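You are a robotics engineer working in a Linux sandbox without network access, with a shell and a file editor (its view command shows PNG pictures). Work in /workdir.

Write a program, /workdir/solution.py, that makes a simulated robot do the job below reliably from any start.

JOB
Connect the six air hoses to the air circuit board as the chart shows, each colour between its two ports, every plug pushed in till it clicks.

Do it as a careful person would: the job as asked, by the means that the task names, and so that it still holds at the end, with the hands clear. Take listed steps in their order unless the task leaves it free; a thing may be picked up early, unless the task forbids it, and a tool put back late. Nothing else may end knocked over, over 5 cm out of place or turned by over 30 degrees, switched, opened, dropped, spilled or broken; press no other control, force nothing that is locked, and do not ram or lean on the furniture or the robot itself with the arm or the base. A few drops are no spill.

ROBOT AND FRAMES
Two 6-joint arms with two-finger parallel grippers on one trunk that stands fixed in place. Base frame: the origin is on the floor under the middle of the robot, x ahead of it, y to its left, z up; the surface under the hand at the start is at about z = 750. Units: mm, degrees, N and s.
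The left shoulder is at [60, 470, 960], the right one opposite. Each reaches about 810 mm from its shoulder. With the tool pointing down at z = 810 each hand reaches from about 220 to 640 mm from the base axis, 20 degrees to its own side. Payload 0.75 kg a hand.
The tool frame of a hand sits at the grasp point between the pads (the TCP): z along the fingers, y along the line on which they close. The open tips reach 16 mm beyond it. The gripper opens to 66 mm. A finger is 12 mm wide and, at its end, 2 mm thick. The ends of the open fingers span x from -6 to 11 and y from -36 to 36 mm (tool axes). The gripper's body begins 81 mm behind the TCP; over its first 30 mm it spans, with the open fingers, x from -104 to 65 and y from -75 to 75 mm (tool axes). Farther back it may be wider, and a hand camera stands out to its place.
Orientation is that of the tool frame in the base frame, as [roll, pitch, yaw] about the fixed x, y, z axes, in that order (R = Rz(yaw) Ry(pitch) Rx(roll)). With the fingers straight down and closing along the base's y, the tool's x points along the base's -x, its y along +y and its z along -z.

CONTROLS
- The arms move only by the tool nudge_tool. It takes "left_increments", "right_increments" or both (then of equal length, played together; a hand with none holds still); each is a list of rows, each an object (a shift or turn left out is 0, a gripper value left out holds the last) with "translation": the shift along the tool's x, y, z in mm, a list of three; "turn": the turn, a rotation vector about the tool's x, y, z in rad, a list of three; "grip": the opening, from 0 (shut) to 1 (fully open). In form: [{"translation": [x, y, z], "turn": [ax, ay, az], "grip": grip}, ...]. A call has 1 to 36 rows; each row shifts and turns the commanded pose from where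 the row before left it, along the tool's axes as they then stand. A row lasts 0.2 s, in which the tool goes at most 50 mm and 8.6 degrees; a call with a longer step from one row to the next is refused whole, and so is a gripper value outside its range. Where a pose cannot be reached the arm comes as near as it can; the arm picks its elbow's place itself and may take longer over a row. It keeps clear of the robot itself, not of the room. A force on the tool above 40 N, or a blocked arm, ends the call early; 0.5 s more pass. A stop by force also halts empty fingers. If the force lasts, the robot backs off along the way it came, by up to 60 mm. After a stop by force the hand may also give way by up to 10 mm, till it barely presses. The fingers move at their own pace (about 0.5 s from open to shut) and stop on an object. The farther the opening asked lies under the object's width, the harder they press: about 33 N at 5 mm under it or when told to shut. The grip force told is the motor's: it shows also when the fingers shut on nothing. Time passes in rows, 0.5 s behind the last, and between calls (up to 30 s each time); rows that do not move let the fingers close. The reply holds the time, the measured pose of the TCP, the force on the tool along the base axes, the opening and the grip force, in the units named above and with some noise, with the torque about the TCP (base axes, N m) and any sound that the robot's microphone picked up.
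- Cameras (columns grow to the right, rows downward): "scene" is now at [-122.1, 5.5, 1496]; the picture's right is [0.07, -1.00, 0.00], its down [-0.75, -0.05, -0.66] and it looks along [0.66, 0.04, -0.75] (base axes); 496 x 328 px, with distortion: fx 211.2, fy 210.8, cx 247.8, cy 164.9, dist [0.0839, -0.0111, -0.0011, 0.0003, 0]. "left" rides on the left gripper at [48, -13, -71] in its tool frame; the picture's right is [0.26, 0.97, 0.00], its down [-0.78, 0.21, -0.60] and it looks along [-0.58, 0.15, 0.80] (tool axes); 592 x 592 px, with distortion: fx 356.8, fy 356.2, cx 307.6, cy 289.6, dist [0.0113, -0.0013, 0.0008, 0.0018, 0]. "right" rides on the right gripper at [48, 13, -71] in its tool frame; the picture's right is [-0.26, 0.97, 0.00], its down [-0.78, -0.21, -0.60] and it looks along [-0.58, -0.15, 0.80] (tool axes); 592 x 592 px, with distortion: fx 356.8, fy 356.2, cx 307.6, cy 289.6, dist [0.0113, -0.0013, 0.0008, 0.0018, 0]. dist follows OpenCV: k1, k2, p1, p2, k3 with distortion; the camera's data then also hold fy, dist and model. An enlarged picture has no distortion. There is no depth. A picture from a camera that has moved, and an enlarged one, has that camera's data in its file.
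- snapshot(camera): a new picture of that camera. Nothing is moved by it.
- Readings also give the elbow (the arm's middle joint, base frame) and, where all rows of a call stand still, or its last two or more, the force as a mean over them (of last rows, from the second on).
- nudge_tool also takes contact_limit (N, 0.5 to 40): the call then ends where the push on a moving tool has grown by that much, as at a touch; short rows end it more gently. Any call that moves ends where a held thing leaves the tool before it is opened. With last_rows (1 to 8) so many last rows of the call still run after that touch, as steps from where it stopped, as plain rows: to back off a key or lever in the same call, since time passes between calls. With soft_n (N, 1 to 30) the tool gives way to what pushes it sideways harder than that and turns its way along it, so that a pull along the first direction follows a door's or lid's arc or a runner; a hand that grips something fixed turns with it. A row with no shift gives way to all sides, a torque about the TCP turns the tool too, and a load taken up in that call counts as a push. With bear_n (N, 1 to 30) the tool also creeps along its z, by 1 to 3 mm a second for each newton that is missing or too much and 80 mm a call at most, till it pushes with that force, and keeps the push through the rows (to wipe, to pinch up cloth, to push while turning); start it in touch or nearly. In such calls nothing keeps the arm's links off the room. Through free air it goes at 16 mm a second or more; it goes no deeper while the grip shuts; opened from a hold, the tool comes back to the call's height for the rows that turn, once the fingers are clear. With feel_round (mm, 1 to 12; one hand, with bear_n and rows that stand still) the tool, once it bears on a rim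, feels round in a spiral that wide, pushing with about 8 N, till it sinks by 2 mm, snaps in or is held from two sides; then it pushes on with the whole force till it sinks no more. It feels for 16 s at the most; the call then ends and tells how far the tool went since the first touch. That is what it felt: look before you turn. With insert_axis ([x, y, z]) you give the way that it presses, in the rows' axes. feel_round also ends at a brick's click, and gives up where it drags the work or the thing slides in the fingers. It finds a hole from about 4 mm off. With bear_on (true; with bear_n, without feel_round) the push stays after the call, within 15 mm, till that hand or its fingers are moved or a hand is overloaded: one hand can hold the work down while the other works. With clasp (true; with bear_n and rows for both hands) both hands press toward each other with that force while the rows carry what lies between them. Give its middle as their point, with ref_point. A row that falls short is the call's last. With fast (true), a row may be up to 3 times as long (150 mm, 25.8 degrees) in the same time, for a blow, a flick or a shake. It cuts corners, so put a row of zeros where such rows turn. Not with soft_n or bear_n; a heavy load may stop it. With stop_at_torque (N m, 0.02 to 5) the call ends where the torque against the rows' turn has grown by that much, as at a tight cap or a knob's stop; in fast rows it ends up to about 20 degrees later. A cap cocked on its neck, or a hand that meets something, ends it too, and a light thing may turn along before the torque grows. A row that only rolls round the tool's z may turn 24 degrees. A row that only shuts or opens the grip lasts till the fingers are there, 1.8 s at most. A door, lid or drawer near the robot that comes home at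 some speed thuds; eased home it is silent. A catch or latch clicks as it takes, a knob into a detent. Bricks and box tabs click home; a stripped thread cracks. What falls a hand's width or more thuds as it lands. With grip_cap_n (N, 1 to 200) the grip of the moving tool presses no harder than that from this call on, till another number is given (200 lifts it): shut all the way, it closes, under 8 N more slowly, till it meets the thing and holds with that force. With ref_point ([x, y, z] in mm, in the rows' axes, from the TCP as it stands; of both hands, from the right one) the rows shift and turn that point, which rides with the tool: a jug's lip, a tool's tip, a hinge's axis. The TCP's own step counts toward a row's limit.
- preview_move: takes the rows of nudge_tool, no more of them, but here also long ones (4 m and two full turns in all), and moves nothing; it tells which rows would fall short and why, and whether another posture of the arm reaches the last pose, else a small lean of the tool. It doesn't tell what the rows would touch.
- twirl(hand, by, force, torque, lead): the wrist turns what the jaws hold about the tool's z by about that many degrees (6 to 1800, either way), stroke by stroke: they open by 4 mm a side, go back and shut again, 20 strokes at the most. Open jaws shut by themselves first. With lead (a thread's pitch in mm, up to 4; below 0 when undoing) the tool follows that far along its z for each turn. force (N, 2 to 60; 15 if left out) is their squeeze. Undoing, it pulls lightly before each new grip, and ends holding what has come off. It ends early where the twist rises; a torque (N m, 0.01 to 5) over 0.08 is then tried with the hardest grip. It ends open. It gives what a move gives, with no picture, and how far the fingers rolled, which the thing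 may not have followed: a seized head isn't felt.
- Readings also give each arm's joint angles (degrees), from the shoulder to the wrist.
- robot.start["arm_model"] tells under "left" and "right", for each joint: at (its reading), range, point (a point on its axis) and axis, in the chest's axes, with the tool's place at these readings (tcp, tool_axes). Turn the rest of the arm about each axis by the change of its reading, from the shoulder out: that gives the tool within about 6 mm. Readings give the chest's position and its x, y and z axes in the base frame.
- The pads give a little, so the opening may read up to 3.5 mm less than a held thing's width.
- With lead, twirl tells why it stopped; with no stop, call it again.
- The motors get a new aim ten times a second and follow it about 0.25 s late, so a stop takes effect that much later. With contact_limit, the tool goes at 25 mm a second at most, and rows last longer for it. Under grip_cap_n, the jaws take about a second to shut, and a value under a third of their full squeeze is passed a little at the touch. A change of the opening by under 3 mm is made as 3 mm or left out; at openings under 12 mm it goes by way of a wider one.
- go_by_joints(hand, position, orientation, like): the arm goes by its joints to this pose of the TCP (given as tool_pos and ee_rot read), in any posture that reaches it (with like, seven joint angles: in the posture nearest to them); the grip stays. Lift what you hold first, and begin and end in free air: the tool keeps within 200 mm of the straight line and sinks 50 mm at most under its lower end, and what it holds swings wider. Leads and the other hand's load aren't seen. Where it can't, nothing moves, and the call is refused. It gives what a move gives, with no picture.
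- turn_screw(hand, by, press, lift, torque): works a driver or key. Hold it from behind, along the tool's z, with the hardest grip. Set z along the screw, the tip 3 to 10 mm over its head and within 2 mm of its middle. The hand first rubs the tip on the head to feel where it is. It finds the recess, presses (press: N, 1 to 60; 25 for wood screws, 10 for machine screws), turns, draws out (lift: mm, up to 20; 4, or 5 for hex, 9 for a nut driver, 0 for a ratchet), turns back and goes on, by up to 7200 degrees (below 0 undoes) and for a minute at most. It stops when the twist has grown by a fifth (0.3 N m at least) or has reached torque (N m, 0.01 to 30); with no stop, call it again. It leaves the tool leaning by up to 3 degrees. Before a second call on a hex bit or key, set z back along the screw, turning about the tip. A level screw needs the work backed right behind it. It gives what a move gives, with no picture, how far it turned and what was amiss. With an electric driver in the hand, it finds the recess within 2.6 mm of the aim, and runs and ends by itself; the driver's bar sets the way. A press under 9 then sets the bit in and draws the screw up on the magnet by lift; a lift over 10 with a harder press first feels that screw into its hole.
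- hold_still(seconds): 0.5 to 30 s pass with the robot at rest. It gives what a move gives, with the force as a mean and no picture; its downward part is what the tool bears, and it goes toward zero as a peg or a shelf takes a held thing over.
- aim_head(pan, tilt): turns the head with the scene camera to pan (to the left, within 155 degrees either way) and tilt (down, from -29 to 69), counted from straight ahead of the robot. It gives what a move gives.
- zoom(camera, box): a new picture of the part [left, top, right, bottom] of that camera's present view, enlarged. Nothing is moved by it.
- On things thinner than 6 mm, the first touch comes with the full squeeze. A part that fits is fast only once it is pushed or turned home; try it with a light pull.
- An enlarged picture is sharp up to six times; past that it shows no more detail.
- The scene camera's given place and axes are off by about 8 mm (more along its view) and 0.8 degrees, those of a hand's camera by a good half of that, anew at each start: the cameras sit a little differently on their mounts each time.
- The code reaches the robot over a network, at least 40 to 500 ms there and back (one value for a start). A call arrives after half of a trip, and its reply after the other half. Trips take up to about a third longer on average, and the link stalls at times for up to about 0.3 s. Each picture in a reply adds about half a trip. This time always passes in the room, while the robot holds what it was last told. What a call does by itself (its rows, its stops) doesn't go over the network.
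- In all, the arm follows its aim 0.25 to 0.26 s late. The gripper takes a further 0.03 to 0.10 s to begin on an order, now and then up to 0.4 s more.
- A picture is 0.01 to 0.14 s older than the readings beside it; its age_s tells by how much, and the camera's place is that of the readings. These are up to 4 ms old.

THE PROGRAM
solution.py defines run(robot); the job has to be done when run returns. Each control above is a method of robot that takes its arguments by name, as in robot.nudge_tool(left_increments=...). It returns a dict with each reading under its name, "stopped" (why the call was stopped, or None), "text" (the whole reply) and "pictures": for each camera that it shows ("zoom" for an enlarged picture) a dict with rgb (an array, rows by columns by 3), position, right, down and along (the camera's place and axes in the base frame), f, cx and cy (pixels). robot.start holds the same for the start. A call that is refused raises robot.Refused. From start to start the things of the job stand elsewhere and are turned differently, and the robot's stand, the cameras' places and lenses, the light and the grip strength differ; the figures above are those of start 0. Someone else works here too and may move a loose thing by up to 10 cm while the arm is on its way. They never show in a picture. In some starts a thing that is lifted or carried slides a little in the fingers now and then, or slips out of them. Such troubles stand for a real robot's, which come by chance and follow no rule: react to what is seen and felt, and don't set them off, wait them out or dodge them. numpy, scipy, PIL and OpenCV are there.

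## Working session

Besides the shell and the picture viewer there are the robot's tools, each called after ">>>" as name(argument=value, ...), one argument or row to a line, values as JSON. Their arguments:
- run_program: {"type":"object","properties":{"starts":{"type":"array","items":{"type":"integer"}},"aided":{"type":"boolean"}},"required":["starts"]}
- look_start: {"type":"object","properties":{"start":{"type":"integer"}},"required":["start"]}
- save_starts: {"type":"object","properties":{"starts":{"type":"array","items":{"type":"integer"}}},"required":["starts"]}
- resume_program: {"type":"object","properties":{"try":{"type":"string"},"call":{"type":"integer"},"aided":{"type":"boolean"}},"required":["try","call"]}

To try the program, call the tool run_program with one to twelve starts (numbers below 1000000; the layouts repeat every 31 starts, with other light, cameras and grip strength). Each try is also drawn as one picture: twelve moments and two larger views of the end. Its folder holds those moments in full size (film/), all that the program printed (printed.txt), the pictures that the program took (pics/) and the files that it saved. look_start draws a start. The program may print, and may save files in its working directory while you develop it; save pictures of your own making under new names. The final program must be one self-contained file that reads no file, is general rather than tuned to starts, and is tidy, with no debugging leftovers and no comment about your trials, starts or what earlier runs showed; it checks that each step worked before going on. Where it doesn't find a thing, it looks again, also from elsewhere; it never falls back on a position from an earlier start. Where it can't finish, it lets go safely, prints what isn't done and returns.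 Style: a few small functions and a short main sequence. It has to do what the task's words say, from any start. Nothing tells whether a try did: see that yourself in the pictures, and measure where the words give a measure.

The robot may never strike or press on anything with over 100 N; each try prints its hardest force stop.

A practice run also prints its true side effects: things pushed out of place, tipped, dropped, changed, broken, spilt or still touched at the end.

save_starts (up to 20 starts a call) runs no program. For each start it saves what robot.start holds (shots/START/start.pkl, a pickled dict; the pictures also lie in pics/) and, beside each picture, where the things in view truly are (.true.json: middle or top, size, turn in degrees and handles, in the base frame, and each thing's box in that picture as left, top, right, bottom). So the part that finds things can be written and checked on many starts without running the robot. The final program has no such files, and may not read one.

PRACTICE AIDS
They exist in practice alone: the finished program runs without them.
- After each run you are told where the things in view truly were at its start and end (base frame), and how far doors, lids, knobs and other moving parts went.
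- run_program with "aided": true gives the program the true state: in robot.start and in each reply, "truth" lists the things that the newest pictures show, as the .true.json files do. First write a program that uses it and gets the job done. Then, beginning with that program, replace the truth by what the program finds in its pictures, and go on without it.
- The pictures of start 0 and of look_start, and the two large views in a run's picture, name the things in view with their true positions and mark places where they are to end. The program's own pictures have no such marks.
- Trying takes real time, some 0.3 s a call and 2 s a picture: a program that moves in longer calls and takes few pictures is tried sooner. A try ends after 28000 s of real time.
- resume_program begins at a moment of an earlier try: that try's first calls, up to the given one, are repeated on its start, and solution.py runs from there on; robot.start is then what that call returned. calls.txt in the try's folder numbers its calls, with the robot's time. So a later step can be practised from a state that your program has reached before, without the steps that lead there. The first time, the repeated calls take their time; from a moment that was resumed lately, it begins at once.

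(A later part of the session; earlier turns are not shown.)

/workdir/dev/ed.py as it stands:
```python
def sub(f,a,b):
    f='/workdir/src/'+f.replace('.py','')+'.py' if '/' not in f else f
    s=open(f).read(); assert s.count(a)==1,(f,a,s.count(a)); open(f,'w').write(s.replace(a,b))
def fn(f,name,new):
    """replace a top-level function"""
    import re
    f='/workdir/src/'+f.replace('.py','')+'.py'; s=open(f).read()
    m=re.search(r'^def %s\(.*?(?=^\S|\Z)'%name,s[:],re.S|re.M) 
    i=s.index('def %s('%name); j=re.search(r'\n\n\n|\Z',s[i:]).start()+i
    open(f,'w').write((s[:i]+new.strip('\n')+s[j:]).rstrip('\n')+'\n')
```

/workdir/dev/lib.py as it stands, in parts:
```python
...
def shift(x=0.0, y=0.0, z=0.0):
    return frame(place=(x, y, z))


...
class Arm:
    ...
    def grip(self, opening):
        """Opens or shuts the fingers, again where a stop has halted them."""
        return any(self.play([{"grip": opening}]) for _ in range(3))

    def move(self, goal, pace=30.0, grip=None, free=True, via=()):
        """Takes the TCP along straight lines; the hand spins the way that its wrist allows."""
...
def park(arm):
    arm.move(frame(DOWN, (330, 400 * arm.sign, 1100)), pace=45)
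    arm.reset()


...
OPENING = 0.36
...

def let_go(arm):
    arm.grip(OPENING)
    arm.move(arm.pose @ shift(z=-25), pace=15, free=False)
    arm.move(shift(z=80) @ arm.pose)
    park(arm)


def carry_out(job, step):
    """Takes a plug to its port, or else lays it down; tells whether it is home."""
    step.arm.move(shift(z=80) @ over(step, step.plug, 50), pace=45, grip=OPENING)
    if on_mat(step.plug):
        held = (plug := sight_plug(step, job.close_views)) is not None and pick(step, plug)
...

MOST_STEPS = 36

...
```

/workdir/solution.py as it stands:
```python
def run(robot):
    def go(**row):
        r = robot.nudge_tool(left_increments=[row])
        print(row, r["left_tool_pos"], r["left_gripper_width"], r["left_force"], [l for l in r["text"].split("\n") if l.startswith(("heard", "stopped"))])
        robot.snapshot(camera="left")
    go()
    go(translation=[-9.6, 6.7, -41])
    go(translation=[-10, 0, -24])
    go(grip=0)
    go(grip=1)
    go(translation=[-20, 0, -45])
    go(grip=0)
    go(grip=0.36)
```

```bash
cd /workdir && cat src/a_geom.py src/b_view.py src/c_board.py src/d_arm.py
```

```text
import collections
import contextlib
import itertools
from functools import cached_property, partial

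import cv2
import numpy as np
from scipy.ndimage import maximum_filter1d
from scipy.optimize import least_squares, linear_sum_assignment
from scipy.spatial.transform import Rotation

TABLE_Z = 750.0

# The board's frame: origin amid the port mouths, x into the ports, y to the left, z up.
PORT_Y = np.array([255, 201, 159, 117, 63, 21, -33, -75, -117, -159, -213, -255.0])
PORTS = np.outer(PORT_Y, (0, 1, 0))
PORT_NAMES = "G 1 2 3 IN OUT X P A B UP DOWN".split()
PORT_HEIGHT = 42.0
PORT_Z = TABLE_Z + PORT_HEIGHT
BLOCKS = ((0, 0, (0.5, 0.4, 0.33)), (1, 3, (0.5, 0.75, 1.1)), (4, 5, (0.45, 1.1, 0.7)),
          (6, 9, (1.0, 0.85, 0.75)), (10, 11, (1.7, 0.4, 0.3)))
FACE_X, TOP_Z = 12.0, 21.0


# ---------------------------------------------------------------- geometry

def rot(axes, degrees):
    return Rotation.from_euler(axes, degrees, degrees=True).as_matrix()


def frame(turn=np.eye(3), place=(0, 0, 0)):
    pose = np.tile(np.eye(4), np.shape(turn)[:-2] + (1, 1))
    pose[..., :3, :3], pose[..., :3, 3] = turn, place
    return pose


def shift(x=0.0, y=0.0, z=0.0):
    return frame(place=(x, y, z))


def twist(six):
    """The pose given by three shifts (mm) and a rotation vector (degrees)."""
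    return frame(Rotation.from_rotvec(six[..., 3:], degrees=True).as_matrix(), six[..., :3])


def untwist(pose):
    return np.r_[pose[:3, 3], Rotation.from_matrix(pose[:3, :3]).as_rotvec(degrees=True)]


def apply(pose, points):
    return np.asarray(points, float) @ pose[:3, :3].T + pose[:3, 3]


def grid(xs, ys, zs):
    """All combinations of the coordinates; an axis given as one number is dropped."""
    return np.stack(np.meshgrid(xs, ys, zs, indexing="ij"), -1).squeeze()


def heading(pose):
    return np.degrees(np.arctan2(pose[1, 0], pose[0, 0]))


def wrap(degrees):
    return (degrees + 180) % 360 - 180


inv, norm = np.linalg.inv, np.linalg.norm
DOWN = np.diag([-1.0, 1.0, -1.0])


def tool_turn(tilt, roll=0.0, yaw=0.0):
    """The hand's turn with its fingers down, tipped forward by `tilt` and leaning to the right by `roll`."""
    return rot("z", yaw) @ rot("x", roll) @ rot("y", -tilt) @ DOWN


# ---------------------------------------------------------------- pictures

class View:
    """A picture with its camera's pose; colours are given relative to the mat's."""

    def __init__(self, picture, mat=None):
        axes = np.array([picture[k] for k in ("right", "down", "along")]).T
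        self.pose = frame(Rotation.from_matrix(axes).as_matrix(), picture["position"])
        self.focal = np.array([picture["f"], picture.get("fy", picture["f"])])
        self.centre = np.array([picture["cx"], picture["cy"]])
        self.dist = picture.get("dist", np.zeros(5))
        self.rgb = picture["rgb"].astype(np.float32) + 6
        self.mat = self.mat_colour() if mat is None else mat
        self.rgb /= self.mat.astype(np.float32)

    def mat_colour(self):
        red, green, blue = cv2.blur(self.rgb, (5, 5)).reshape(-1, 3).T
        bluish = (red < 0.9 * green) & (red > 0.62 * green) & (blue > 1.07 * green) \
            & (blue < 1.42 * green) & (green > 60)
        return np.median(self.rgb.reshape(-1, 3)[bluish], axis=0)

    @cached_property
    def shares(self):
        return shares(self.rgb)

    def project(self, points):
        local = (points - self.pose[:3, 3]) @ self.pose[:3, :3]
        x, y = np.moveaxis(local[..., :2] / np.maximum(local[..., 2:], 1e-3), -1, 0)
        k1, k2, p1, p2, _ = self.dist
        r2 = np.minimum(x * x + y * y, 4)
        gain = 1 + k1 * r2 + k2 * r2 * r2 + 2 * (p1 * y + p2 * x)
        return np.stack([x * gain + p2 * r2, y * gain + p1 * r2], -1) * self.focal + self.centre

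    def at(self, pixels):
        """Colours at a table of pixels; zero outside the picture."""
        return cv2.remap(self.rgb, np.clip(pixels, -9, 9999).astype(np.float32), None, cv2.INTER_LINEAR)

    def colours(self, points):
        return self.at(self.project(points))


def brassiness(rgb):
    return np.maximum(rgb[..., :2].min(-1) - rgb[..., 2], 0) / (rgb.sum(-1) + 0.1)


def chroma(rgb):
    """Colour without brightness; the mat and all outside the picture are at zero."""
    return (rgb - rgb.mean(-1, keepdims=True)) / (rgb.sum(-1, keepdims=True) + 0.1)


def peak(values, index):
    """The place of a maximum between its neighbours in a row of values."""
    before, top, after = values[index - 1:index + 2]
    return index + 0.5 * (before - after) / min(before - 2 * top + after, -1e-9)


def solve(residuals, start, spread, scale):
    """Robust least squares that keeps within about `spread` of zero where the data say nothing."""
    def both(x):
        misses = residuals(x) / scale
        return np.r_[np.sign(misses) * np.sqrt(np.log1p(misses ** 2)), x / spread]
    return least_squares(both, start, x_scale=spread, method="lm", max_nfev=120).x


# ---------------------------------------------------------------- the board

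def match_blocks(view, guess, reach):
    """The board's pose from the row of coloured blocks."""
    step, (half_x, half_y) = 3.0, (45, 300)
    xs, ys = (np.arange(-half, half + 1, step) for half in (half_x, half_y))
    model = np.ones((len(xs), len(ys), 3), np.float32)
    for first, last, colour in BLOCKS:
        model[np.ix_(abs(xs) < 34, (ys < PORT_Y[first] + 24) & (ys > PORT_Y[last] - 24))] = colour
    best = (-1, guess)
    for yaw in np.arange(-12, 13, 1.5):
        pose = guess @ frame(rot("z", yaw))
        seen = view.colours(apply(pose, grid(np.arange(-half_x - reach, half_x + reach + 1, step) + 12,
                                             np.arange(-half_y - reach, half_y + reach + 1, step), TOP_Z)))
        scores = cv2.matchTemplate(chroma(seen), chroma(model), cv2.TM_CCORR_NORMED)
        _, score, _, (col, row) = cv2.minMaxLoc(scores)
        if score > best[0]:
            best = (score, pose @ shift(row * step - reach, col * step - reach))
    return best[1]


def find_mouths(view, board, reach):
    """The empty mouths that show within `reach` of the row of ports, as points in the board's frame."""
    step = 0.25
    across = np.arange(-5.25, 5.3, step)
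    ring = np.clip(np.hypot(*np.meshgrid(across, across)) - 3.3, 0, 1).astype(np.float32)
    plane = grid(0, *(np.arange(-half, half, step) for half in (265 + reach, 6 + reach)))
    brass = brassiness(view.colours(apply(board, plane)))
    scores = cv2.matchTemplate(brass, ring, cv2.TM_CCOEFF) / (ring.size * ring.var())
    scores = np.clip(scores / 0.06, 0, 1) * cv2.matchTemplate(brass, ring, cv2.TM_CCOEFF_NORMED)
    tops = (scores > 0.72) & (scores == cv2.dilate(scores, np.ones((41, 41))))
    return in_line(np.array([plane[0, 0] + (0, peak(scores[:, col], row) * step + 5.25, peak(scores[row], col) * step + 5.25)
                             for row, col in np.argwhere(tops[1:-1, 1:-1]) + 1]).reshape(-1, 3))


def in_line(mouths):
    """The largest set of these points that lie in one nearly level row."""
    rows = [abs(np.cross(mouths - first, last - first)[:, 0]) < 2 * norm(last - first)
            for first, last in itertools.combinations(mouths, 2) if abs(last - first)[2] < 0.25 * norm(last - first)]
    return mouths[max(rows, key=sum)] if rows else mouths[np.argsort(abs(mouths[:, 2]))[:1]]


def name_mouths(view, board, mouths):
    """Which ports these mouths are, told by their spacing and by their blocks' colours."""
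    around = np.array([(FACE_X, y, z) for y in (-17, -13, 13, 17) for z in (-4, 2, 8)])
    faces = chroma(np.median(view.colours(apply(board, mouths[:, None] + around)), axis=1))
    blocks = chroma(np.array([c for first, last, c in BLOCKS for _ in range(first, last + 1)]))
    unlike = np.minimum(norm(faces[:, None] - blocks, axis=-1) / 0.06, 3) ** 2

    def cost(ports):
        stretch, slide = np.polyfit(PORT_Y[ports], mouths[:, 1], 1)
        misses = mouths[:, 1] - slide - stretch * PORT_Y[ports]
        return (misses @ misses / 4 + ((stretch - 1) / 0.12) ** 2 + unlike[range(len(ports)), ports].sum()
                + (np.mean(mouths[:, 1] - PORT_Y[ports]) / 30) ** 2)
    return min((list(ports)[::-1] for ports in itertools.combinations(range(12), len(mouths))), key=cost)


def sight_ports(view, board, reach):
    """The empty ports that show near their places: their points in the base frame and their pixels."""
    mouths = find_mouths(view, board, reach)
    gaps = norm(mouths[:, None] - PORTS, axis=-1)
    near = gaps.min(1, initial=99) < reach
    return apply(board, PORTS[gaps[near].argmin(1)]), view.project(apply(board, mouths[near]))


def fit_board(views, board):
    """The board's pose, height included, from the ports in these views."""
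    seen = [(view, *sight_ports(view, board, 20)) for view in views]

    def moved(x):
        return board @ twist(np.r_[x[:3], 0, 0, x[3]])

    def misses(x):
        return np.concatenate([view.project(apply(moved(x) @ inv(board), points)) - pixels
                               for view, points, pixels in seen]).ravel()
    return moved(solve(misses, np.zeros(4), np.array([50, 50, 50, 5]), 4))


# ---------------------------------------------------------------- the arms

TOOL_ON_WRIST = rot("y", -90) @ DOWN
# By how many degrees its aim has to lead each joint when it turns back and forth.
LEADS = np.array([(-0.2, -2.1, -0.55, -0.2, -0.2, -0.2), (0.2, 0.5, 0.5, 0.2, 0.2, 0.2)])
EASY = np.array([(-130, -30, 50, -90, 25, -150), (130, 85, 140, 90, 110, 150)])
MARGIN = np.array([20, 15, 25, 60, 15, 22])            # beyond the easy range of each joint
STIFFNESS = np.array([2.6, 4, 5, 0.8, 1.5, 0.3])       # N m per degree
ERROR_SPREAD = np.array([2, 2, 2, 2, 2, 2, 12, 12, 4, 4, 4, 4, 0.4, 0.4, 0.4])


class Arm:
    """Moves one hand to true poses: it allows for joint friction and for the readings' error."""

    def __init__(self, robot, side):
        self.robot, self.side, self.sign = robot, side, 1 if side == "left" else -1
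        model = robot.start["arm_model"][side]
        points = np.array(model["point"] + [model["tcp"]])[[1, 3, 5, 7]]
        self.shoulder = points[0] + robot.start["chest position"]
        self.upper, self.fore, self.hand = norm(np.diff(points, axis=0), axis=1)
        self.error = np.zeros(15)       # of the six joints, the shoulder's place and the camera's mount
        self.leads, self.clicked = LEADS.copy(), False
        self.take_readings(robot.start)
        self.command = self.motor_pose(self.q + LEADS.mean(0))
        self.mount = inv(self.read) @ View(robot.start["pictures"][side], np.ones(3)).pose
        self.sightings = []

    def motor_pose(self, q):
        forearm = rot("ZY", (q[0], q[1] + q[2] - 90))
        wrist = self.shoulder + rot("ZY", q[:2])[:, 2] * self.upper + forearm[:, 0] * self.fore
        turn = forearm @ rot("XYX", q[3:]) @ TOOL_ON_WRIST
        return frame(turn, wrist + turn[:, 2] * self.hand)

    def motor_angles(self, pose):
        reach = pose[..., :3, 3] - pose[..., :3, 2] * self.hand - self.shoulder
        x, y, z = np.moveaxis(reach, -1, 0)
        cosine = (x * x + y * y + z * z - self.upper ** 2 - self.fore ** 2) / (2 * self.upper * self.fore)
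        elbow = np.arccos(np.clip(cosine, -1, 1))
        lean = np.arctan2(np.hypot(x, y), z) - np.arctan2(self.fore * np.sin(elbow),
                                                          self.upper + self.fore * np.cos(elbow))
        swing, lean, elbow = np.degrees([np.arctan2(y, x), lean, elbow])
        wrist = inv(rot("ZY", np.stack([swing, lean + elbow - 90], -1))) @ pose[..., :3, :3] @ TOOL_ON_WRIST.T
        return np.concatenate([np.stack([swing, lean, elbow], -1),
                               Rotation.from_matrix(wrist).as_euler("XYX", degrees=True)], -1)

    def true_pose(self, q, error):
        return shift(*error[6:9]) @ self.motor_pose(q + error[:6])

    def angles(self, pose):
        return self.motor_angles(shift(*-self.error[6:9]) @ pose) - self.error[:6]

    @property
    def pose(self):
        return self.true_pose(self.q, self.error)

    def strain(self, pose):
        """Zero where the arm holds this pose with ease, 1 or more where it cannot."""
        q = self.angles(pose)
        return (np.maximum(np.maximum(EASY[0] - q, q - EASY[1]) / MARGIN, 0) ** 2).sum(-1)

    def spin(self, pose):
        """About how far the hand is turned round the vertical, counted on past half a turn."""
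        q = self.angles(pose).T
        return q[0] - q[5] - q[3] * np.cos(np.radians(q[4]))

    def take_readings(self, reply):
        self.reply, self.joints = reply, reply[self.side + "_joint angles"]
        self.read = frame(rot("xyz", reply[self.side + "_ee_rot"]), reply[self.side + "_tool_pos"])
        self.q = self.motor_angles(self.read)
        self.width = reply[self.side + "_gripper_width"]
        self.clicked = ("snap" in reply["text"] or self.clicked) and "pop" not in reply["text"]

    def rows(self, commands):
        """The rows that take the commanded pose through these joint angles."""
        rows, poses = [], [self.command, *map(self.motor_pose, commands)]
        for start, goal in itertools.pairwise(poses):
            step = untwist(inv(start) @ goal)
            count = int(max(norm(step[:3]) / 48, norm(step[3:]) / 8.4)) + 1
            for k in range(count):
                along = twist(np.r_[0, 0, 0, step[3:] * k / count])[:3, :3]
                rows.append({"translation": (step[:3] @ along / count).tolist(),
                             "turn": np.radians(step[3:] / count).tolist()})
        return rows

    def play(self, rows):
        """Tells whether these rows went without a stop."""
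        for first in range(0, len(rows), 36):
            self.take_readings(self.robot.nudge_tool(**{self.side + "_increments": rows[first:first + 36]}))
            if self.reply["stopped"] or "short" in self.reply["text"]:
                note("STOP", self.side, [l[:150] for l in self.reply["text"].split("\n") if "stopped" in l or "short" in l])
                self.reset()
                return False
        return True

    def send(self, commands, grip=None):
        """Plays these commanded joint angles; tells whether that went without a stop."""
        rows = self.rows(commands)
        if grip is not None:
            rows[0]["grip"] = grip
        if not self.play(rows):
            return False
        self.command = self.motor_pose(commands[-1])
        if norm((self.command - self.read)[:3, 3]) > 55:       # so far off, the robot would drop the aim itself
            self.reset()
        return True

    def reset(self):
        """Gives the motors a known aim at the place where the arm is."""
        command = self.motor_pose(self.q + self.leads.mean(0))
        angles = Rotation.from_matrix(command[:3, :3]).as_euler("xyz", degrees=True)
        self.command = self.read
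        with contextlib.suppress(self.robot.Refused):
            self.take_readings(self.robot.go_by_joints(hand=self.side, position=command[:3, 3].tolist(),
                                                       orientation=angles.tolist(), like=self.joints))
            self.command = command

    def follow(self, path, grip=None, free=True, extra=0.0):
        """Goes through these joint angles, leading each joint; in free air it learns the leads."""
        forth = np.clip(np.diff([self.q, *path], axis=0) / 0.08 + 0.5, 0, 1)
        done = self.send(path + self.leads[0] * (1 - forth) + self.leads[1] * forth + extra, grip)
        if done and free:
            learnt = 0.5 * np.array([1 - forth[-1], forth[-1]]) * np.clip(path[-1] - self.q, -1, 1)
            self.leads = np.clip(self.leads + learnt, LEADS - 1.5, LEADS + 1.5)
        return done

    def yielding(self, hold, *force):
        """The angles by which the joints give way when the held plug presses with this force, in its own axes."""
        plug = self.pose @ hold
        shifts = [(inv(plug) @ self.true_pose(self.q + turn, self.error) @ hold)[:len(force), 3]
                  for turn in 0.01 * np.eye(6)]
        return np.dot(shifts, force) / np.radians(0.01) / 1000 / STIFFNESS

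    def rest(self, extra=0.0):
        """Holds still, with no joint about to move."""
        return self.send([self.q + self.leads.mean(0) + extra])

    def grip(self, opening):
        """Opens or shuts the fingers, again where a stop has halted them."""
        return any(self.play([{"grip": opening}]) for _ in range(3))

    def move(self, goal, pace=30.0, grip=None, free=True, via=()):
        """Takes the TCP along straight lines; the hand spins the way that its wrist allows."""
        first, last = self.q, self.angles(goal)
        corners = np.array([self.pose[:3, 3], *via, goal[:3, 3]])
        gone = np.r_[0, norm(np.diff(corners, axis=0), axis=1).cumsum()]
        count = int(max(gone[-1], abs(last - first)[3:].max() * 4) / pace) + 1
        path = []
        for part in np.arange(1, count + 1) / count:
            q, place = first + (last - first) * part, [np.interp(part * gone[-1], gone, axis) for axis in corners.T]
            for _ in range(3):
                q[:3] = self.angles(frame(self.true_pose(q, self.error)[:3, :3], place))[:3]
            path.append(q)
        return self.follow(np.array(path), grip, free)

    def camera(self, q, error):
        return self.true_pose(q, error) @ self.mount @ twist(error[9:])

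    def look(self):
        view = View(self.robot.snapshot(camera=self.side)["pictures"][self.side])
        self.told = view.pose
        self.q = self.motor_angles(self.told @ inv(self.mount))
        view.pose = self.camera(self.q, self.error)
        return view

    def look_close(self, view, point, size):
        """An enlarged part of the view that was just taken, round a point."""
        middle = view.project(point)
        box = np.r_[middle - size / 2, middle + size / 2]
        close = View(self.robot.zoom(camera=self.side, box=box.tolist())["pictures"]["zoom"], view.mat)
        close.pose[:3, :3] = view.pose[:3, :3] @ self.told[:3, :3].T @ close.pose[:3, :3]
        close.pose[:3, 3] = view.pose[:3, 3]
        return close

    def calibrate(self, view, points, pixels, in_hand=False):
        """Fits the arm's errors to all sightings of known points, most closely to this new one, if it fits in."""
        sightings = [*self.sightings, (None if in_hand else self.q, points, pixels)]

        def misses(error):
            found = []
            for q, points, pixels in sightings:
                view.pose = self.mount @ twist(error[9:]) if q is None else self.camera(q, error)
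                found.append((view.project(points) - pixels).ravel())
            return np.concatenate([*found[:-1], 3 * found[-1]])
        before = misses(self.error)[-pixels.size:] / 3
        error = least_squares(lambda e: np.r_[misses(e) / 1.5, e / ERROR_SPREAD], self.error).x
        fits = len(points) > 0 and abs(misses(error)).max() < 9
        note("cal", self.side, len(points), abs(before).max(initial=0).round(1), abs(misses(error)).max(initial=0).round(1), fits)
        if fits:
            self.sightings, self.error = sightings, error
        view.pose = self.camera(self.q, self.error)
        return fits


FINGERTIP = (8, 0, 15.3)        # the lowest corner, with the hand tipped forward
FINGER_END = np.array([(8, 33, 15.3), (-4, 33, 15.3), (-10, 33, -5), (14, 42, -5)])


def finger_corners(view, mount):
    """The near corners of both open fingertips: points in the tool's frame, pixels, and how well they show."""
    view.pose, found = mount, []
    for outline in (FINGER_END, FINGER_END * (1, -1, 1)):
        pixels = view.project(outline)
        wedge = cv2.fillPoly(np.ones((51, 51), np.float32), [np.int32((pixels - pixels[0] + 25) * 16)], 0, shift=4)
        blue = view.at(pixels[0] + grid(np.arange(-75, 76), np.arange(-75, 76), 0)[..., 1::-1])[..., 2]
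        _, score, _, at = cv2.minMaxLoc(cv2.matchTemplate(blue.clip(0.45, 0.75), wedge, cv2.TM_CCOEFF_NORMED))
        found.append((outline[0], pixels[0] + at - 50, score))
    return map(np.array, zip(*found))
```

```bash
cd /workdir && cat src/e_plug.py src/f_table.py; cat dev/mk.sh dev/dbg.py dev/ed.py
```

```text
# ---------------------------------------------------------------- the plugs
# A plug's frame: origin at its tip, x along it toward the tip.

PAINT = {"black": (0.52, 0.4, 0.34), "yellow": (2.29, 1.56, 0.38), "blue": (0.53, 0.73, 1.16),
         "green": (0.62, 1.06, 0.54), "red": (1.75, 0.41, 0.37), "orange": (2.14, 0.9, 0.31),
         "brass": (1.05, 0.68, 0.3), "white": (2.3, 1.8, 1.45), "mat": (1.0, 1.0, 1.0), "shade": (0.5, 0.5, 0.5)}
COLOURS = list(PAINT)[:6]
PLUG_RADIUS = 6.0
BODY = (-28, 0, 0)


def shares(rgb):
    """How far each pixel looks like each of the paints, from 0 to 1."""
    def looks(colour):
        return np.concatenate([chroma(colour), 0.09 * np.log(colour.sum(-1, keepdims=True) + 0.01)], -1)
    seen = looks(rgb)
    likes = np.stack([np.exp(-((seen - paint) ** 2).sum(-1) / 0.07 ** 2)
                      for paint in looks(np.array(list(PAINT.values()), np.float32))], -1)
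    return np.minimum(1.3 * likes / (likes.sum(-1, keepdims=True) + 0.01), 1)


def facing(poses, view):
    """These plug poses, rolled so that their z points toward the camera."""
    poses = np.array(poses)
    side = np.cross(view.pose[:3, 3] - poses[..., :3, 3], poses[..., :3, 0])
    poses[..., :3, 1] = side / norm(side, axis=-1, keepdims=True)
    poses[..., :3, 2] = np.cross(poses[..., :3, 0], poses[..., :3, 1])
    return poses


def pixels_on(view, poses, points):
    """Where these points show, on a plug at each of the poses."""
    poses = facing(poses, view)
    return view.project(points @ poses[:, :3, :3].transpose(0, 2, 1) + poses[:, None, :3, 3]).astype(np.float32)


def patch(xs, ys, radius=0.0):
    points = grid(xs, ys, 0.0).reshape(-1, 3)
    points[:, 2] = np.sqrt(np.maximum(radius ** 2 - points[:, 1] ** 2, 0))
    return points


def arcs(x, radius, first, last, count):
    """Points round a plug on both sides, at angles counted from the side that faces the camera."""
    angles = np.radians(np.outer((1, -1), np.linspace(first, last, count)).ravel())
    return np.c_[np.full(2 * count, x), radius * np.sin(angles), radius * np.cos(angles)]


# Patches on and beside a plug, each rated by its shares of the plug's colour, brass and mat, plus a constant.
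PLUG_LOOKS = ((patch(np.arange(-37, -19, 3.4), (-4.8, -2.4, 0, 2.4, 4.8), 6), (1, 0, 0, 0)),
              (patch(np.arange(-37, -19, 3.4), (-9, -7.2, 7.2, 9)), (-1.3, 0, 0, 1)),
              (patch((-18, -15.5, -13), (-4.5, -2, 2, 4.5), 6), (-0.1, 1, 0, 0.1)),
              (patch((-49, -45, -41), (-1, 1), 2), (0.6, 0, 0, 0.4)),
              (patch((-48, -44), (-6.5, -5, 5, 6.5)), (-0.8, -0.3, 0, 1)),
              (patch((-9, -6, -3), (-5, -3.5, 0, 3.5, 5)), (-0.6, -0.8, 0, 1)),
              (patch((-40, -25, -10, 5), (-18, -13, 13, 18)), (0, 0, 0.9, 0.1)))
PORT_LOOKS = ((patch(np.arange(-37, -19, 3.4), (-3.5, 0, 3.5), 6), (1, 0, 0, 0)),
              (arcs(-38.5, 5.2, 80, 150, 5), (1, 0, 0, 0)),
              (arcs(-38, 7.2, 110, 150, 5), (-0.9, 0, 0, 1)),
              (patch((-46, -44), (-1.5, 1.5), 2.9), (0.7, 0, 0, 0.3)),
              (patch((-47, -45), (-5, -4, 4, 5)), (-0.7, 0, 0, 1)),
              (patch((-22, -20.5), (-3, 0, 3), 6), (0.7, 0, 0, 0.3)),
              (patch((-17.5, -15.5, -13.5), (-3, 0, 3), 6), (-0.25, 0.7, 0, 0.3)))


def plug_scores(view, colour, poses, looks=PLUG_LOOKS):
    """How well a plug of this colour at each of the poses explains the picture, up to 1."""
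    layers = np.dstack([view.shares[..., [COLOURS.index(colour), 6]], view.shares[..., 8:].sum(-1).clip(0, 1)])
    scores = 1
    for points, weights in looks:
        seen = cv2.remap(layers, pixels_on(view, poses, points), None, cv2.INTER_LINEAR).mean(1)
        scores = scores * np.maximum(seen @ weights[:3] + weights[3], 0.01)
    return scores


def varied(pose, *ranges):
    """A plug's pose under all combinations of these three shifts and three turns about its body."""
    return pose @ shift(-27) @ twist(np.array(list(itertools.product(*ranges)), float)) @ shift(27)


def climb(score, pose, steps, rounds):
    """Tries poses round this one, in ever finer steps."""
    for _ in range(rounds):
        poses = varied(pose, *[(-2 * s, -s, 0, s, 2 * s) if s else (0,) for s in steps])
        scores = score(poses)
        pose, steps = poses[scores.argmax()], np.divide(steps, 2)
    return pose, scores.max()


def find_plugs(view, colour, xs, ys):
    """The plugs of this colour that lie on the table within these bounds, with their scores."""
    plane = grid(np.arange(*xs, 2.0), np.arange(*ys, 2.0), TABLE_Z + PLUG_RADIUS)
    own = cv2.remap(view.shares[..., COLOURS.index(colour)], view.project(plane).astype(np.float32), None, 1)
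    thick = cv2.GaussianBlur(own, (0, 0), 2) - cv2.GaussianBlur(own, (0, 0), 6)
    turns = np.array([frame(rot("z", yaw)) @ shift(x) for yaw in range(0, 360, 12) for x in (24, 29, 34)])
    found = []
    for middle in plane[(thick > 0.25) & (thick == cv2.dilate(thick, np.ones((7, 7))))]:
        poses = shift(*middle) @ turns
        pose = poses[plug_scores(view, colour, poses).argmax()]
        found.append(climb(lambda tried: plug_scores(view, colour, tried), pose, (2, 1.5, 0, 0, 0, 6), 3))
    return [(pose, score) for pose, score in found if score > 0.1]


def plug_outline():
    """Points on the edges of a plug that is seen from behind, and the directions of these edges."""
    rings = np.vstack([arcs(x, radius, 6, last, count) for x, radius, last, count in (
        (-45.5, 2.9, 110, 6), (-39.7, 3.9, 90, 5), (-37.6, 6, 145, 12), (-18.5, 5.8, 66, 9), (-11.6, 5.7, 66, 7),
        (-0.7, 2.6, 70, 3))])
    sides = np.vstack([patch(range(-36, -20, 3), (-6, 6)), patch([-44.5], (-3.1, 3.1)), patch([-43], (-3.35, 3.35))])
    along_rings = np.cross((1, 0, 0), rings) / norm(rings[:, 1:], axis=1, keepdims=True)
    return np.vstack([rings, sides]), np.vstack([along_rings, 0 * sides + (1, 0, 0)])


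def edge_maps(view):
    """How clearly an edge runs near each pixel, for each of twelve directions."""
    down, right = np.gradient(cv2.GaussianBlur(np.log(view.rgb + 0.1), (0, 0), 2), axis=(0, 1))
    slopes = np.float32([norm(down * np.cos(a) - right * np.sin(a), axis=-1) for a in np.arange(12) * np.pi / 12])
    clear = ((slopes - 2 * np.roll(slopes, 6, axis=0)) / 0.015).clip(0, 1)
    return np.array([cv2.blur(cv2.dilate(layer, np.ones((5, 5))), (7, 7)) for layer in clear])


def edge_scores(view, edges, poses):
    """How much of a plug's outline lies on edges, for each of these poses."""
    points, tangents = plug_outline()
    pixels, ahead = (pixels_on(view, poses, these) for these in (points, points + tangents))
    run, rise = np.moveaxis(ahead - pixels, -1, 0)
    cols, rows = np.moveaxis(np.int32(pixels).clip(0, min(edges.shape[1:]) - 1), -1, 0)
    return edges[np.int32(np.round(np.arctan2(rise, run) * 12 / np.pi)) % 12, rows, cols].mean(1)


def trace_edges(view, pose):
    """Moves a plug's pose till its outline lies on the picture's edges; also gives the share that does."""
    points, tangents = plug_outline()
    scale = view.focal[0] / norm(apply(pose, (-25, 0, 0)) - view.pose[:3, 3])
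    change = np.zeros(6)

    def outline(x, nudge=0.0):
        return view.project(apply(facing(pose @ shift(-27) @ twist(x) @ shift(27), view), points + nudge * tangents))
    for reach in (1.5, 1.0, 0.6):
        pixels = outline(change)
        normals = (outline(change, 0.1) - pixels)[:, ::-1] * (1, -1)
        normals *= scale / norm(normals, axis=1, keepdims=True)
        offsets = np.arange(-reach, reach + 0.01, 0.05)
        seen = cv2.GaussianBlur(view.at(pixels[:, None] + offsets[:, None] * normals[:, None]), (9, 1), 2)
        slopes = norm(np.gradient(seen, axis=1), axis=-1) / (norm(seen, axis=-1).mean(1, keepdims=True) + 0.3)
        best = (slopes * np.exp(-0.5 * (offsets / reach) ** 2)).argmax(1)
        trust = np.clip(slopes[range(len(best)), best] / 0.03, 0, 1) * (abs(offsets[best]) < reach - 0.1)

        def misses(x):
            return trust * (((outline(x) - pixels) * normals).sum(1) / scale ** 2 - offsets[best])
        change = solve(misses, change, np.array([5, 2, 5, 1, 10, 5]), reach / 5)
    return pose @ shift(-27) @ twist(change) @ shift(27), np.mean((abs(misses(change)) < 0.15) & (trust > 0.5))


# ---------------------------------------------------------------- the table

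MAT_BOUNDS = np.array([(150, 620), (-520, 520)])
LOOSE_DEPTH = 8.0       # of a plug that is in its port but has not clicked; one that has is 5 mm deeper
# In a job, `seated` tells for each port whose plug has clicked how deep that plug first showed in it.
Job = collections.namedtuple("Job", "arms board chart rise seated failed close_views")
End = collections.namedtuple("End", "colour plug score port tail")


def on_mat(plug):
    return plug[2, 3] < TABLE_Z + PORT_HEIGHT / 2


def park(arm):
    arm.move(frame(DOWN, (330, 400 * arm.sign, 1100)), pace=45)
    arm.reset()


def enlarge(robot, scene, points):
    pixels = scene.project(points.reshape(-1, 3))
    box = [*pixels.min(0).tolist(), *pixels.max(0).tolist()]
    view = View(robot.zoom(camera="scene", box=box)["pictures"]["zoom"], scene.mat)
    view.pose[:3, 3] = scene.pose[:3, 3]
    return view


def survey(robot, rise=0.0):
    """The scene camera's view and six enlarged parts of it that cover the mat, the farther ones last."""
    scene = View(robot.snapshot(camera="scene")["pictures"]["scene"])
    scene.pose[2, 3] += rise
    return scene, [enlarge(robot, scene, grid((x - 130, x + 130), (y - 180, y + 180), TABLE_Z + PLUG_RADIUS))
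                   for x in (290, 490) for y in (320, 0, -320)]


def read_chart(robot, scene, board):
    """Each colour's two ports, from the lines that run down from the ports' names on the chart; or None."""
    plane = grid(0, np.arange(330, -330, -1.0), np.arange(130, 290, 2.0))
    plane[..., 0] = 130 + 0.55 * plane[..., 2]
    plane = apply(board, plane)
    seen = cv2.blur(enlarge(robot, scene, plane).colours(plane), (7, 2)) + 0.01
    ink = 1 - seen / np.minimum(np.roll(seen, 7, axis=0), np.roll(seen, -7, axis=0))
    combs = np.int32(np.arange(230, 430)[:, None, None] - np.outer(np.arange(0.6, 0.86, 0.004), PORT_Y)).reshape(-1, 12)
    scores = np.sqrt(ink.max(-1).clip(0))[combs].prod(1)
    comb, row = np.unravel_index(scores.argmax(), scores.shape)
    lines = ink[combs[comb], row]
    paints = np.repeat([1 - np.divide(PAINT[colour], PAINT["white"]) for colour in COLOURS], 2, axis=0)
    likeness = paints @ lines.T / np.outer(norm(paints, axis=1), norm(lines, axis=1))
    slots, ports = linear_sum_assignment(-likeness)
    note("chart", lines.max(1).min().round(2), likeness[slots, ports].min().round(3), np.sort(ports.reshape(6, 2)).ravel())
    if lines.max(1).min() > 0.2 and likeness[slots, ports].min() > 0.9:
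        return dict(zip(COLOURS, ports.reshape(6, 2).tolist()))


def find_board(robot):
    """The board's pose, the chart, and how much higher the scene camera is than told; or None."""
    for pan, tilt in ((0, 52), (0, 46), (8, 50), (-8, 50)):
        robot.aim_head(pan=pan, tilt=tilt)
        scene, views = survey(robot)
        board = fit_board(views[3:], fit_board(views[3:], match_blocks(scene, shift(550, 0, PORT_Z), 150)))
        note("board", board[:3, 3], heading(board), len(open_ports(views, board)))
        charts = (read_chart(robot, scene, board @ shift(y=offset)) for offset in (0, 150, -150, 300, -300))
        if len(open_ports(views, board)) >= 6 and (chart := next(filter(None, charts), None)):
            rise = PORT_Z - board[2, 3]
            return shift(z=rise) @ board, chart, rise


def open_ports(views, board):
    return {int(norm(mouth - PORTS, axis=1).argmin()) for view in views[3:] for mouth in find_mouths(view, board, 6)
            if norm(mouth - PORTS, axis=1).min() < 6}


def depth_in_port(views, board, colour, port):
    """How deep a plug of this colour is in a port; None where none shows."""
    mouth = board @ shift(*PORTS[port])
    pose, score = max((climb(lambda tried: plug_scores(view, colour, tried, PORT_LOOKS), mouth @ shift(LOOSE_DEPTH),
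                             (2.5, 1.2, 0, 0, 0, 0), 5) for view in views[3:6]), key=lambda found: found[1])
    return (inv(mouth) @ pose)[0, 3] if score > 0.08 else None


def loose_plugs(views, colour, board):
    """The plugs of this colour that lie before the board, each as the view that shows it best has it."""
    found = sorted((plug for view in views for plug in find_plugs(view, colour, *MAT_BOUNDS)), key=lambda plug: -plug[1])
    bodies = [apply(inv(board) @ pose, BODY) for pose, _ in found]
    return [(pose, score) for rank, ((pose, score), body) in enumerate(zip(found, bodies))
            if score > 0.15 and body[0] < -8 and all(norm(body - better) > 20 for better in bodies[:rank])]


def hose_reach(ports):
    """From body to body of the plugs of the hose for these ports."""
    return 185 + 0.86 * np.ptp(PORT_Y[ports])


def open_ends(job, views):
    """Strikes off ports whose plugs are out again; gives the plugs that are not home, once for each possible port."""
    ends, empty = [], open_ports(views[:6], job.board)
    for colour, ports in job.chart.items():
        depths = {port: depth_in_port(views, job.board, colour, port) for port in ports}
        for port in job.seated.keys() & ports:
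            first = job.seated[port] = job.seated[port] or depths[port]
            play = 1.5 if len(job.seated) == len(PORTS) else 5      # what has slid out a little is seen to last
            if port in empty or depths[port] and depths[port] < max(first - play, LOOSE_DEPTH + 2):
                note("STRUCK", PORT_NAMES[port], first, depths[port], port in empty)
                del job.seated[port]
        wanted = [port for port in ports if port not in job.seated]
        ends += [End(colour, job.board @ shift(depths[port], PORT_Y[port]), 0.3, port, None)
                 for port in wanted if depths[port]]
        plugs = loose_plugs(views, colour, job.board) if wanted else []
        for pose, score in plugs:
            tail = next((other for other, _ in plugs if other is not pose), pose @ shift(-hose_reach(ports)))
            loose = wanted == ports and not any(depths.values())
            ends += [End(colour, pose, score, port, apply(tail, BODY) if loose else None)
                     for port in wanted if not depths[port] or len(wanted) == 1]
    return ends


def map_paints(views):
    """The shares of the six colours on the mat, seen from above in steps of a millimetre."""
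    plane = grid(*(np.arange(*bounds) for bounds in MAT_BOUNDS), TABLE_Z + 3)
    return np.max([cv2.remap(view.shares[..., :6], view.project(plane).astype(np.float32), None, cv2.INTER_LINEAR)
                   for view in views], axis=0)


def on_map(layers, points):
    cells = np.int32(points[..., :2] - MAT_BOUNDS[:, 0]).clip(0, np.array(layers.shape[:2]) - 1)
    return layers[cells[..., 0], cells[..., 1]]


def search_by_hand(arms):
    """Views of the mat from both hands, also of the strip that the robot hides from its head."""
    views = []
    for arm in arms:
        for x, y in ((390, 330), (390, 110), (250, 60), (250, 220), (250, 380)):
            arm.move(frame(DOWN, (x, y * arm.sign, 900)), pace=45, grip=1)
            views.append(arm.look())
        park(arm)
    return views


def calibrate_at_board(arm, board):
    """Learns an arm's errors from four views of the ports and of its own fingertips."""
    sign, pictures = arm.sign, []
    for place, turn in (((-190, 100 * sign, 100), (30, 0, 0)), ((-130, 170 * sign, 120), (15, 0, 0)),
                        ((-100, 40 * sign, 50), (35, -20 * sign, 0)), ((-80, 220 * sign, 45), (25, 0, -20 * sign))):
        arm.move(board @ frame(tool_turn(*turn), place), grip=1)
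        view = arm.look()
        pictures.append(view.rgb)
        if arm.sightings:
            arm.calibrate(view, *sight_ports(view, board, 19))
        elif 4 <= len(mouths := find_mouths(view, board, 70)) <= 12:
            ports = name_mouths(view, board, mouths)
            arm.calibrate(view, apply(board, PORTS[ports]), view.project(apply(board, mouths)))
    view.rgb = np.max(pictures, axis=0)
    points, pixels, scores = finger_corners(view, arm.mount)
    note("fingers", scores * 100)
    arm.calibrate(view, points[scores > 0.6], pixels[scores > 0.6], in_hand=True)
    note(arm.error)
    park(arm)
    return len(arm.sightings) >= 3
#!/bin/bash
# mk.sh [experiment]: build solution.py from src (and an experiment that overrides run)
cd /workdir; cat src/*.py > solution.py; cp solution.py dev/lib.py
for f in "$@"; do cat $f >> solution.py; done
python3 -m py_compile solution.py


# ---- development aids
import pickle, time
np.set_printoptions(precision=1, suppress=True, linewidth=200)
LOG = open('notes.txt', 'w')
COUNT, CALL = [0], [0]
def note(*a, pic=None):
    print('  #%d' % CALL[0], *a, file=LOG, flush=True)
    if pic:
        v, pose = pic; COUNT[0] += 1
        im = np.clip(v.rgb*v.mat-6, 0, 255).astype('u1')[..., ::-1].copy()
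        pickle.dump((im, v.mat, v.pose, v.focal, v.centre, pose), open('held%02d.pkl' % COUNT[0], 'wb'))
        for x in v.project(apply(facing(pose, v), np.vstack([plug_outline()[0], arcs(-1, 2.7, 0, 180, 12)]))):
            cv2.circle(im, tuple(int(u*4) for u in x), 8, (255, 0, 255), -1, shift=2)
        cv2.imwrite('held%02d.jpg' % COUNT[0], im[::-1, ::-1])
def note_step(robot, s, job):
    arms, board, _, _, seated, failed, _ = job
    if s is None: print('NO STEP', file=LOG, flush=True); return
    roll = lambda m: round(np.degrees(np.arctan2(m[2, 1], m[2, 2])))
    t = max(a.reply['time_s'] for a in arms)
    print('STEP #%d t=%.0f' % (CALL[0], t), s.colour, PORT_NAMES[s.port], s.arm.side, 'cost %.1f' % s.cost, (s.plug@shift(-23))[:2, 3], round(heading(s.plug)),
          'tilt', round(np.degrees(np.arcsin(s.hold[2, 0]))), 'roll', roll(s.lean), 'SKEW'*int(abs(heading(s.lean))>5), 'RELAY'+' REV'*int(s.hold[0,0]>0) if s.goal is None else roll(inv(board)@s.goal), 'INPORT'*int(s.plug[2,3]>780), 'seated', len(seated), 'failed', len(failed), file=LOG, flush=True)
import glob, json, os
RESUME = None
class Spy:
    """Logs all calls; with RESUME = (run, call) the first calls are answered from that run's log."""
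    def __init__(self, robot):
        self.robot, self.Refused, self.start, self.n, self.old = robot, robot.Refused, robot.start, 0, []
        self.file = open('spy.pkl', 'wb')
        if RESUME:
            self.old = load_spy(RESUME[0])[:RESUME[1] + 1]; self.start = self.restore(self.old[0][2])
        self.record('start', {}, self.start)
    def restore(self, r):
        return dict(r, pictures={k: dict(p, rgb=cv2.imdecode(p['rgb'], 1)) for k, p in r.get('pictures', {}).items()})
    def record(self, name, kw, r):
        if r is not None:
            r = dict(r, pictures={k: dict(p, rgb=cv2.imencode('.png', p['rgb'], [cv2.IMWRITE_PNG_COMPRESSION, 1])[1]) for k, p in r.get('pictures', {}).items()})
        pickle.dump((name, kw, r), self.file); self.file.flush()
    def __getattr__(self, name):
        def call(**kw):
            self.n += 1; CALL[0] = self.n
            if self.n < len(self.old):
                assert self.old[self.n][0] == name, (self.n, name, self.old[self.n][0])
                pickle.dump(self.old[self.n], self.file)
                if self.old[self.n][2] is None: raise self.Refused('old')
                return self.restore(self.old[self.n][2])
            try: r = getattr(self.robot, name)(**kw)
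            except self.Refused as e:
                self.record(name, kw, None); note('REFUSED', name, str(e)[:200]); raise
            self.record(name, kw, r)
            for l in r['text'].split('\n'):
                if l.startswith('heard'): note(l)
            return r
        return call
def load_spy(run):
    out = []
    with open('/workdir/runs/%s/spy.pkl' % run, 'rb') as f:
        while True:
            try: out.append(pickle.load(f))
            except EOFError: return out
main = run
def run(robot): main(Spy(robot))
_follow = Arm.follow
FOLLOW = open('follow.pkl', 'wb')
def follow(self, path, grip=None, free=True, extra=0.0):
    q0, leads = self.q, self.leads.copy()
    r = _follow(self, path, grip, free, extra)
    pickle.dump((CALL[0], self.side, q0, np.array(path), leads, free, extra, self.motor_angles(self.command), self.q, r), FOLLOW); FOLLOW.flush()
    return r
Arm.follow = follow
def sub(f,a,b):
    f='/workdir/src/'+f.replace('.py','')+'.py' if '/' not in f else f
    s=open(f).read(); assert s.count(a)==1,(f,a,s.count(a)); open(f,'w').write(s.replace(a,b))
def fn(f,name,new):
    """replace a top-level function"""
    import re
    f='/workdir/src/'+f.replace('.py','')+'.py'; s=open(f).read()
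    m=re.search(r'^def %s\(.*?(?=^\S|\Z)'%name,s[:],re.S|re.M) 
    i=s.index('def %s('%name); j=re.search(r'\n\n\n|\Z',s[i:]).start()+i
    open(f,'w').write((s[:i]+new.strip('\n')+s[j:]).rstrip('\n')+'\n')
```

```bash
cd /workdir && python3 - <<'E'
import sys; sys.path.insert(0,'dev')
from ed import *
fn('h_act','let_go','''
def let_go(arm):
    """Opens and draws back the hand; low over the mat, it sheds a plug that may have stuck to a fingertip."""
    arm.grip(OPENING)
    arm.move(arm.pose @ shift(z=-25), pace=15, free=False)
    arm.move(shift(z=50) @ arm.pose)
    for opening in (0, 1):
        arm.grip(opening)
    arm.move(shift(z=30) @ arm.pose)
    park(arm)
''')
sub('i_job','MOST_STEPS = 36','MOST_STEPS = 48')
E
dev/mk.sh dev/dbg.py; cat dev/dg.py; df -h /workdir | tail -1; du -sh runs
```

```text
"""digest: only steps that failed or needed retries. dg.py run [maxlines]"""
import sys,glob,re
for d in sorted(sum((glob.glob('/workdir/runs/%s*'%a if '_' not in a else '/workdir/runs/%s'%a) for a in sys.argv[1].split(',')),[])):
    L=open(d+'/notes.txt').read().split('\n');mx=int(sys.argv[2]) if len(sys.argv)>2 else 12
    blocks=[[]]
    for l in L:
        if l.startswith(('STEP','NO STEP')): blocks.append([])
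        blocks[-1].append(l)
    print('==',d[14:],len(blocks)-1,'steps',open(d+'/printed.txt').read().strip()[-80:])
    for b in blocks[1:]:
        t='\n'.join(b)
        good=t.count(' enter ')==1 and re.search(r'True pull',t) and not re.search('STOP|pop|search|REFUSED|False',t)
        if good: continue
        out=[]
        for l in b:
            if re.search(r' cal .*True| waits |heard: snap',l) or not l: continue
            l=re.sub(r'\s+',' ',l).replace('[ ','[').replace('np.float64','')
            if ' look ' in l: l=l.replace('array','')
            if 'STOP' in l: l=re.sub(r'STOP.*?hand\): (.{22}).*',r'STOP \1',l)
            if ' push ' in l: l=re.sub(r',-?\d+\.\d','',l)
            out.append(l.strip())
        print(out[0][5:]); 
        if mx: print('      ',' | '.join(out[1:mx])[:900])
/dev/vda        252G  8.7G   73G  11% /
7.1G	runs
```

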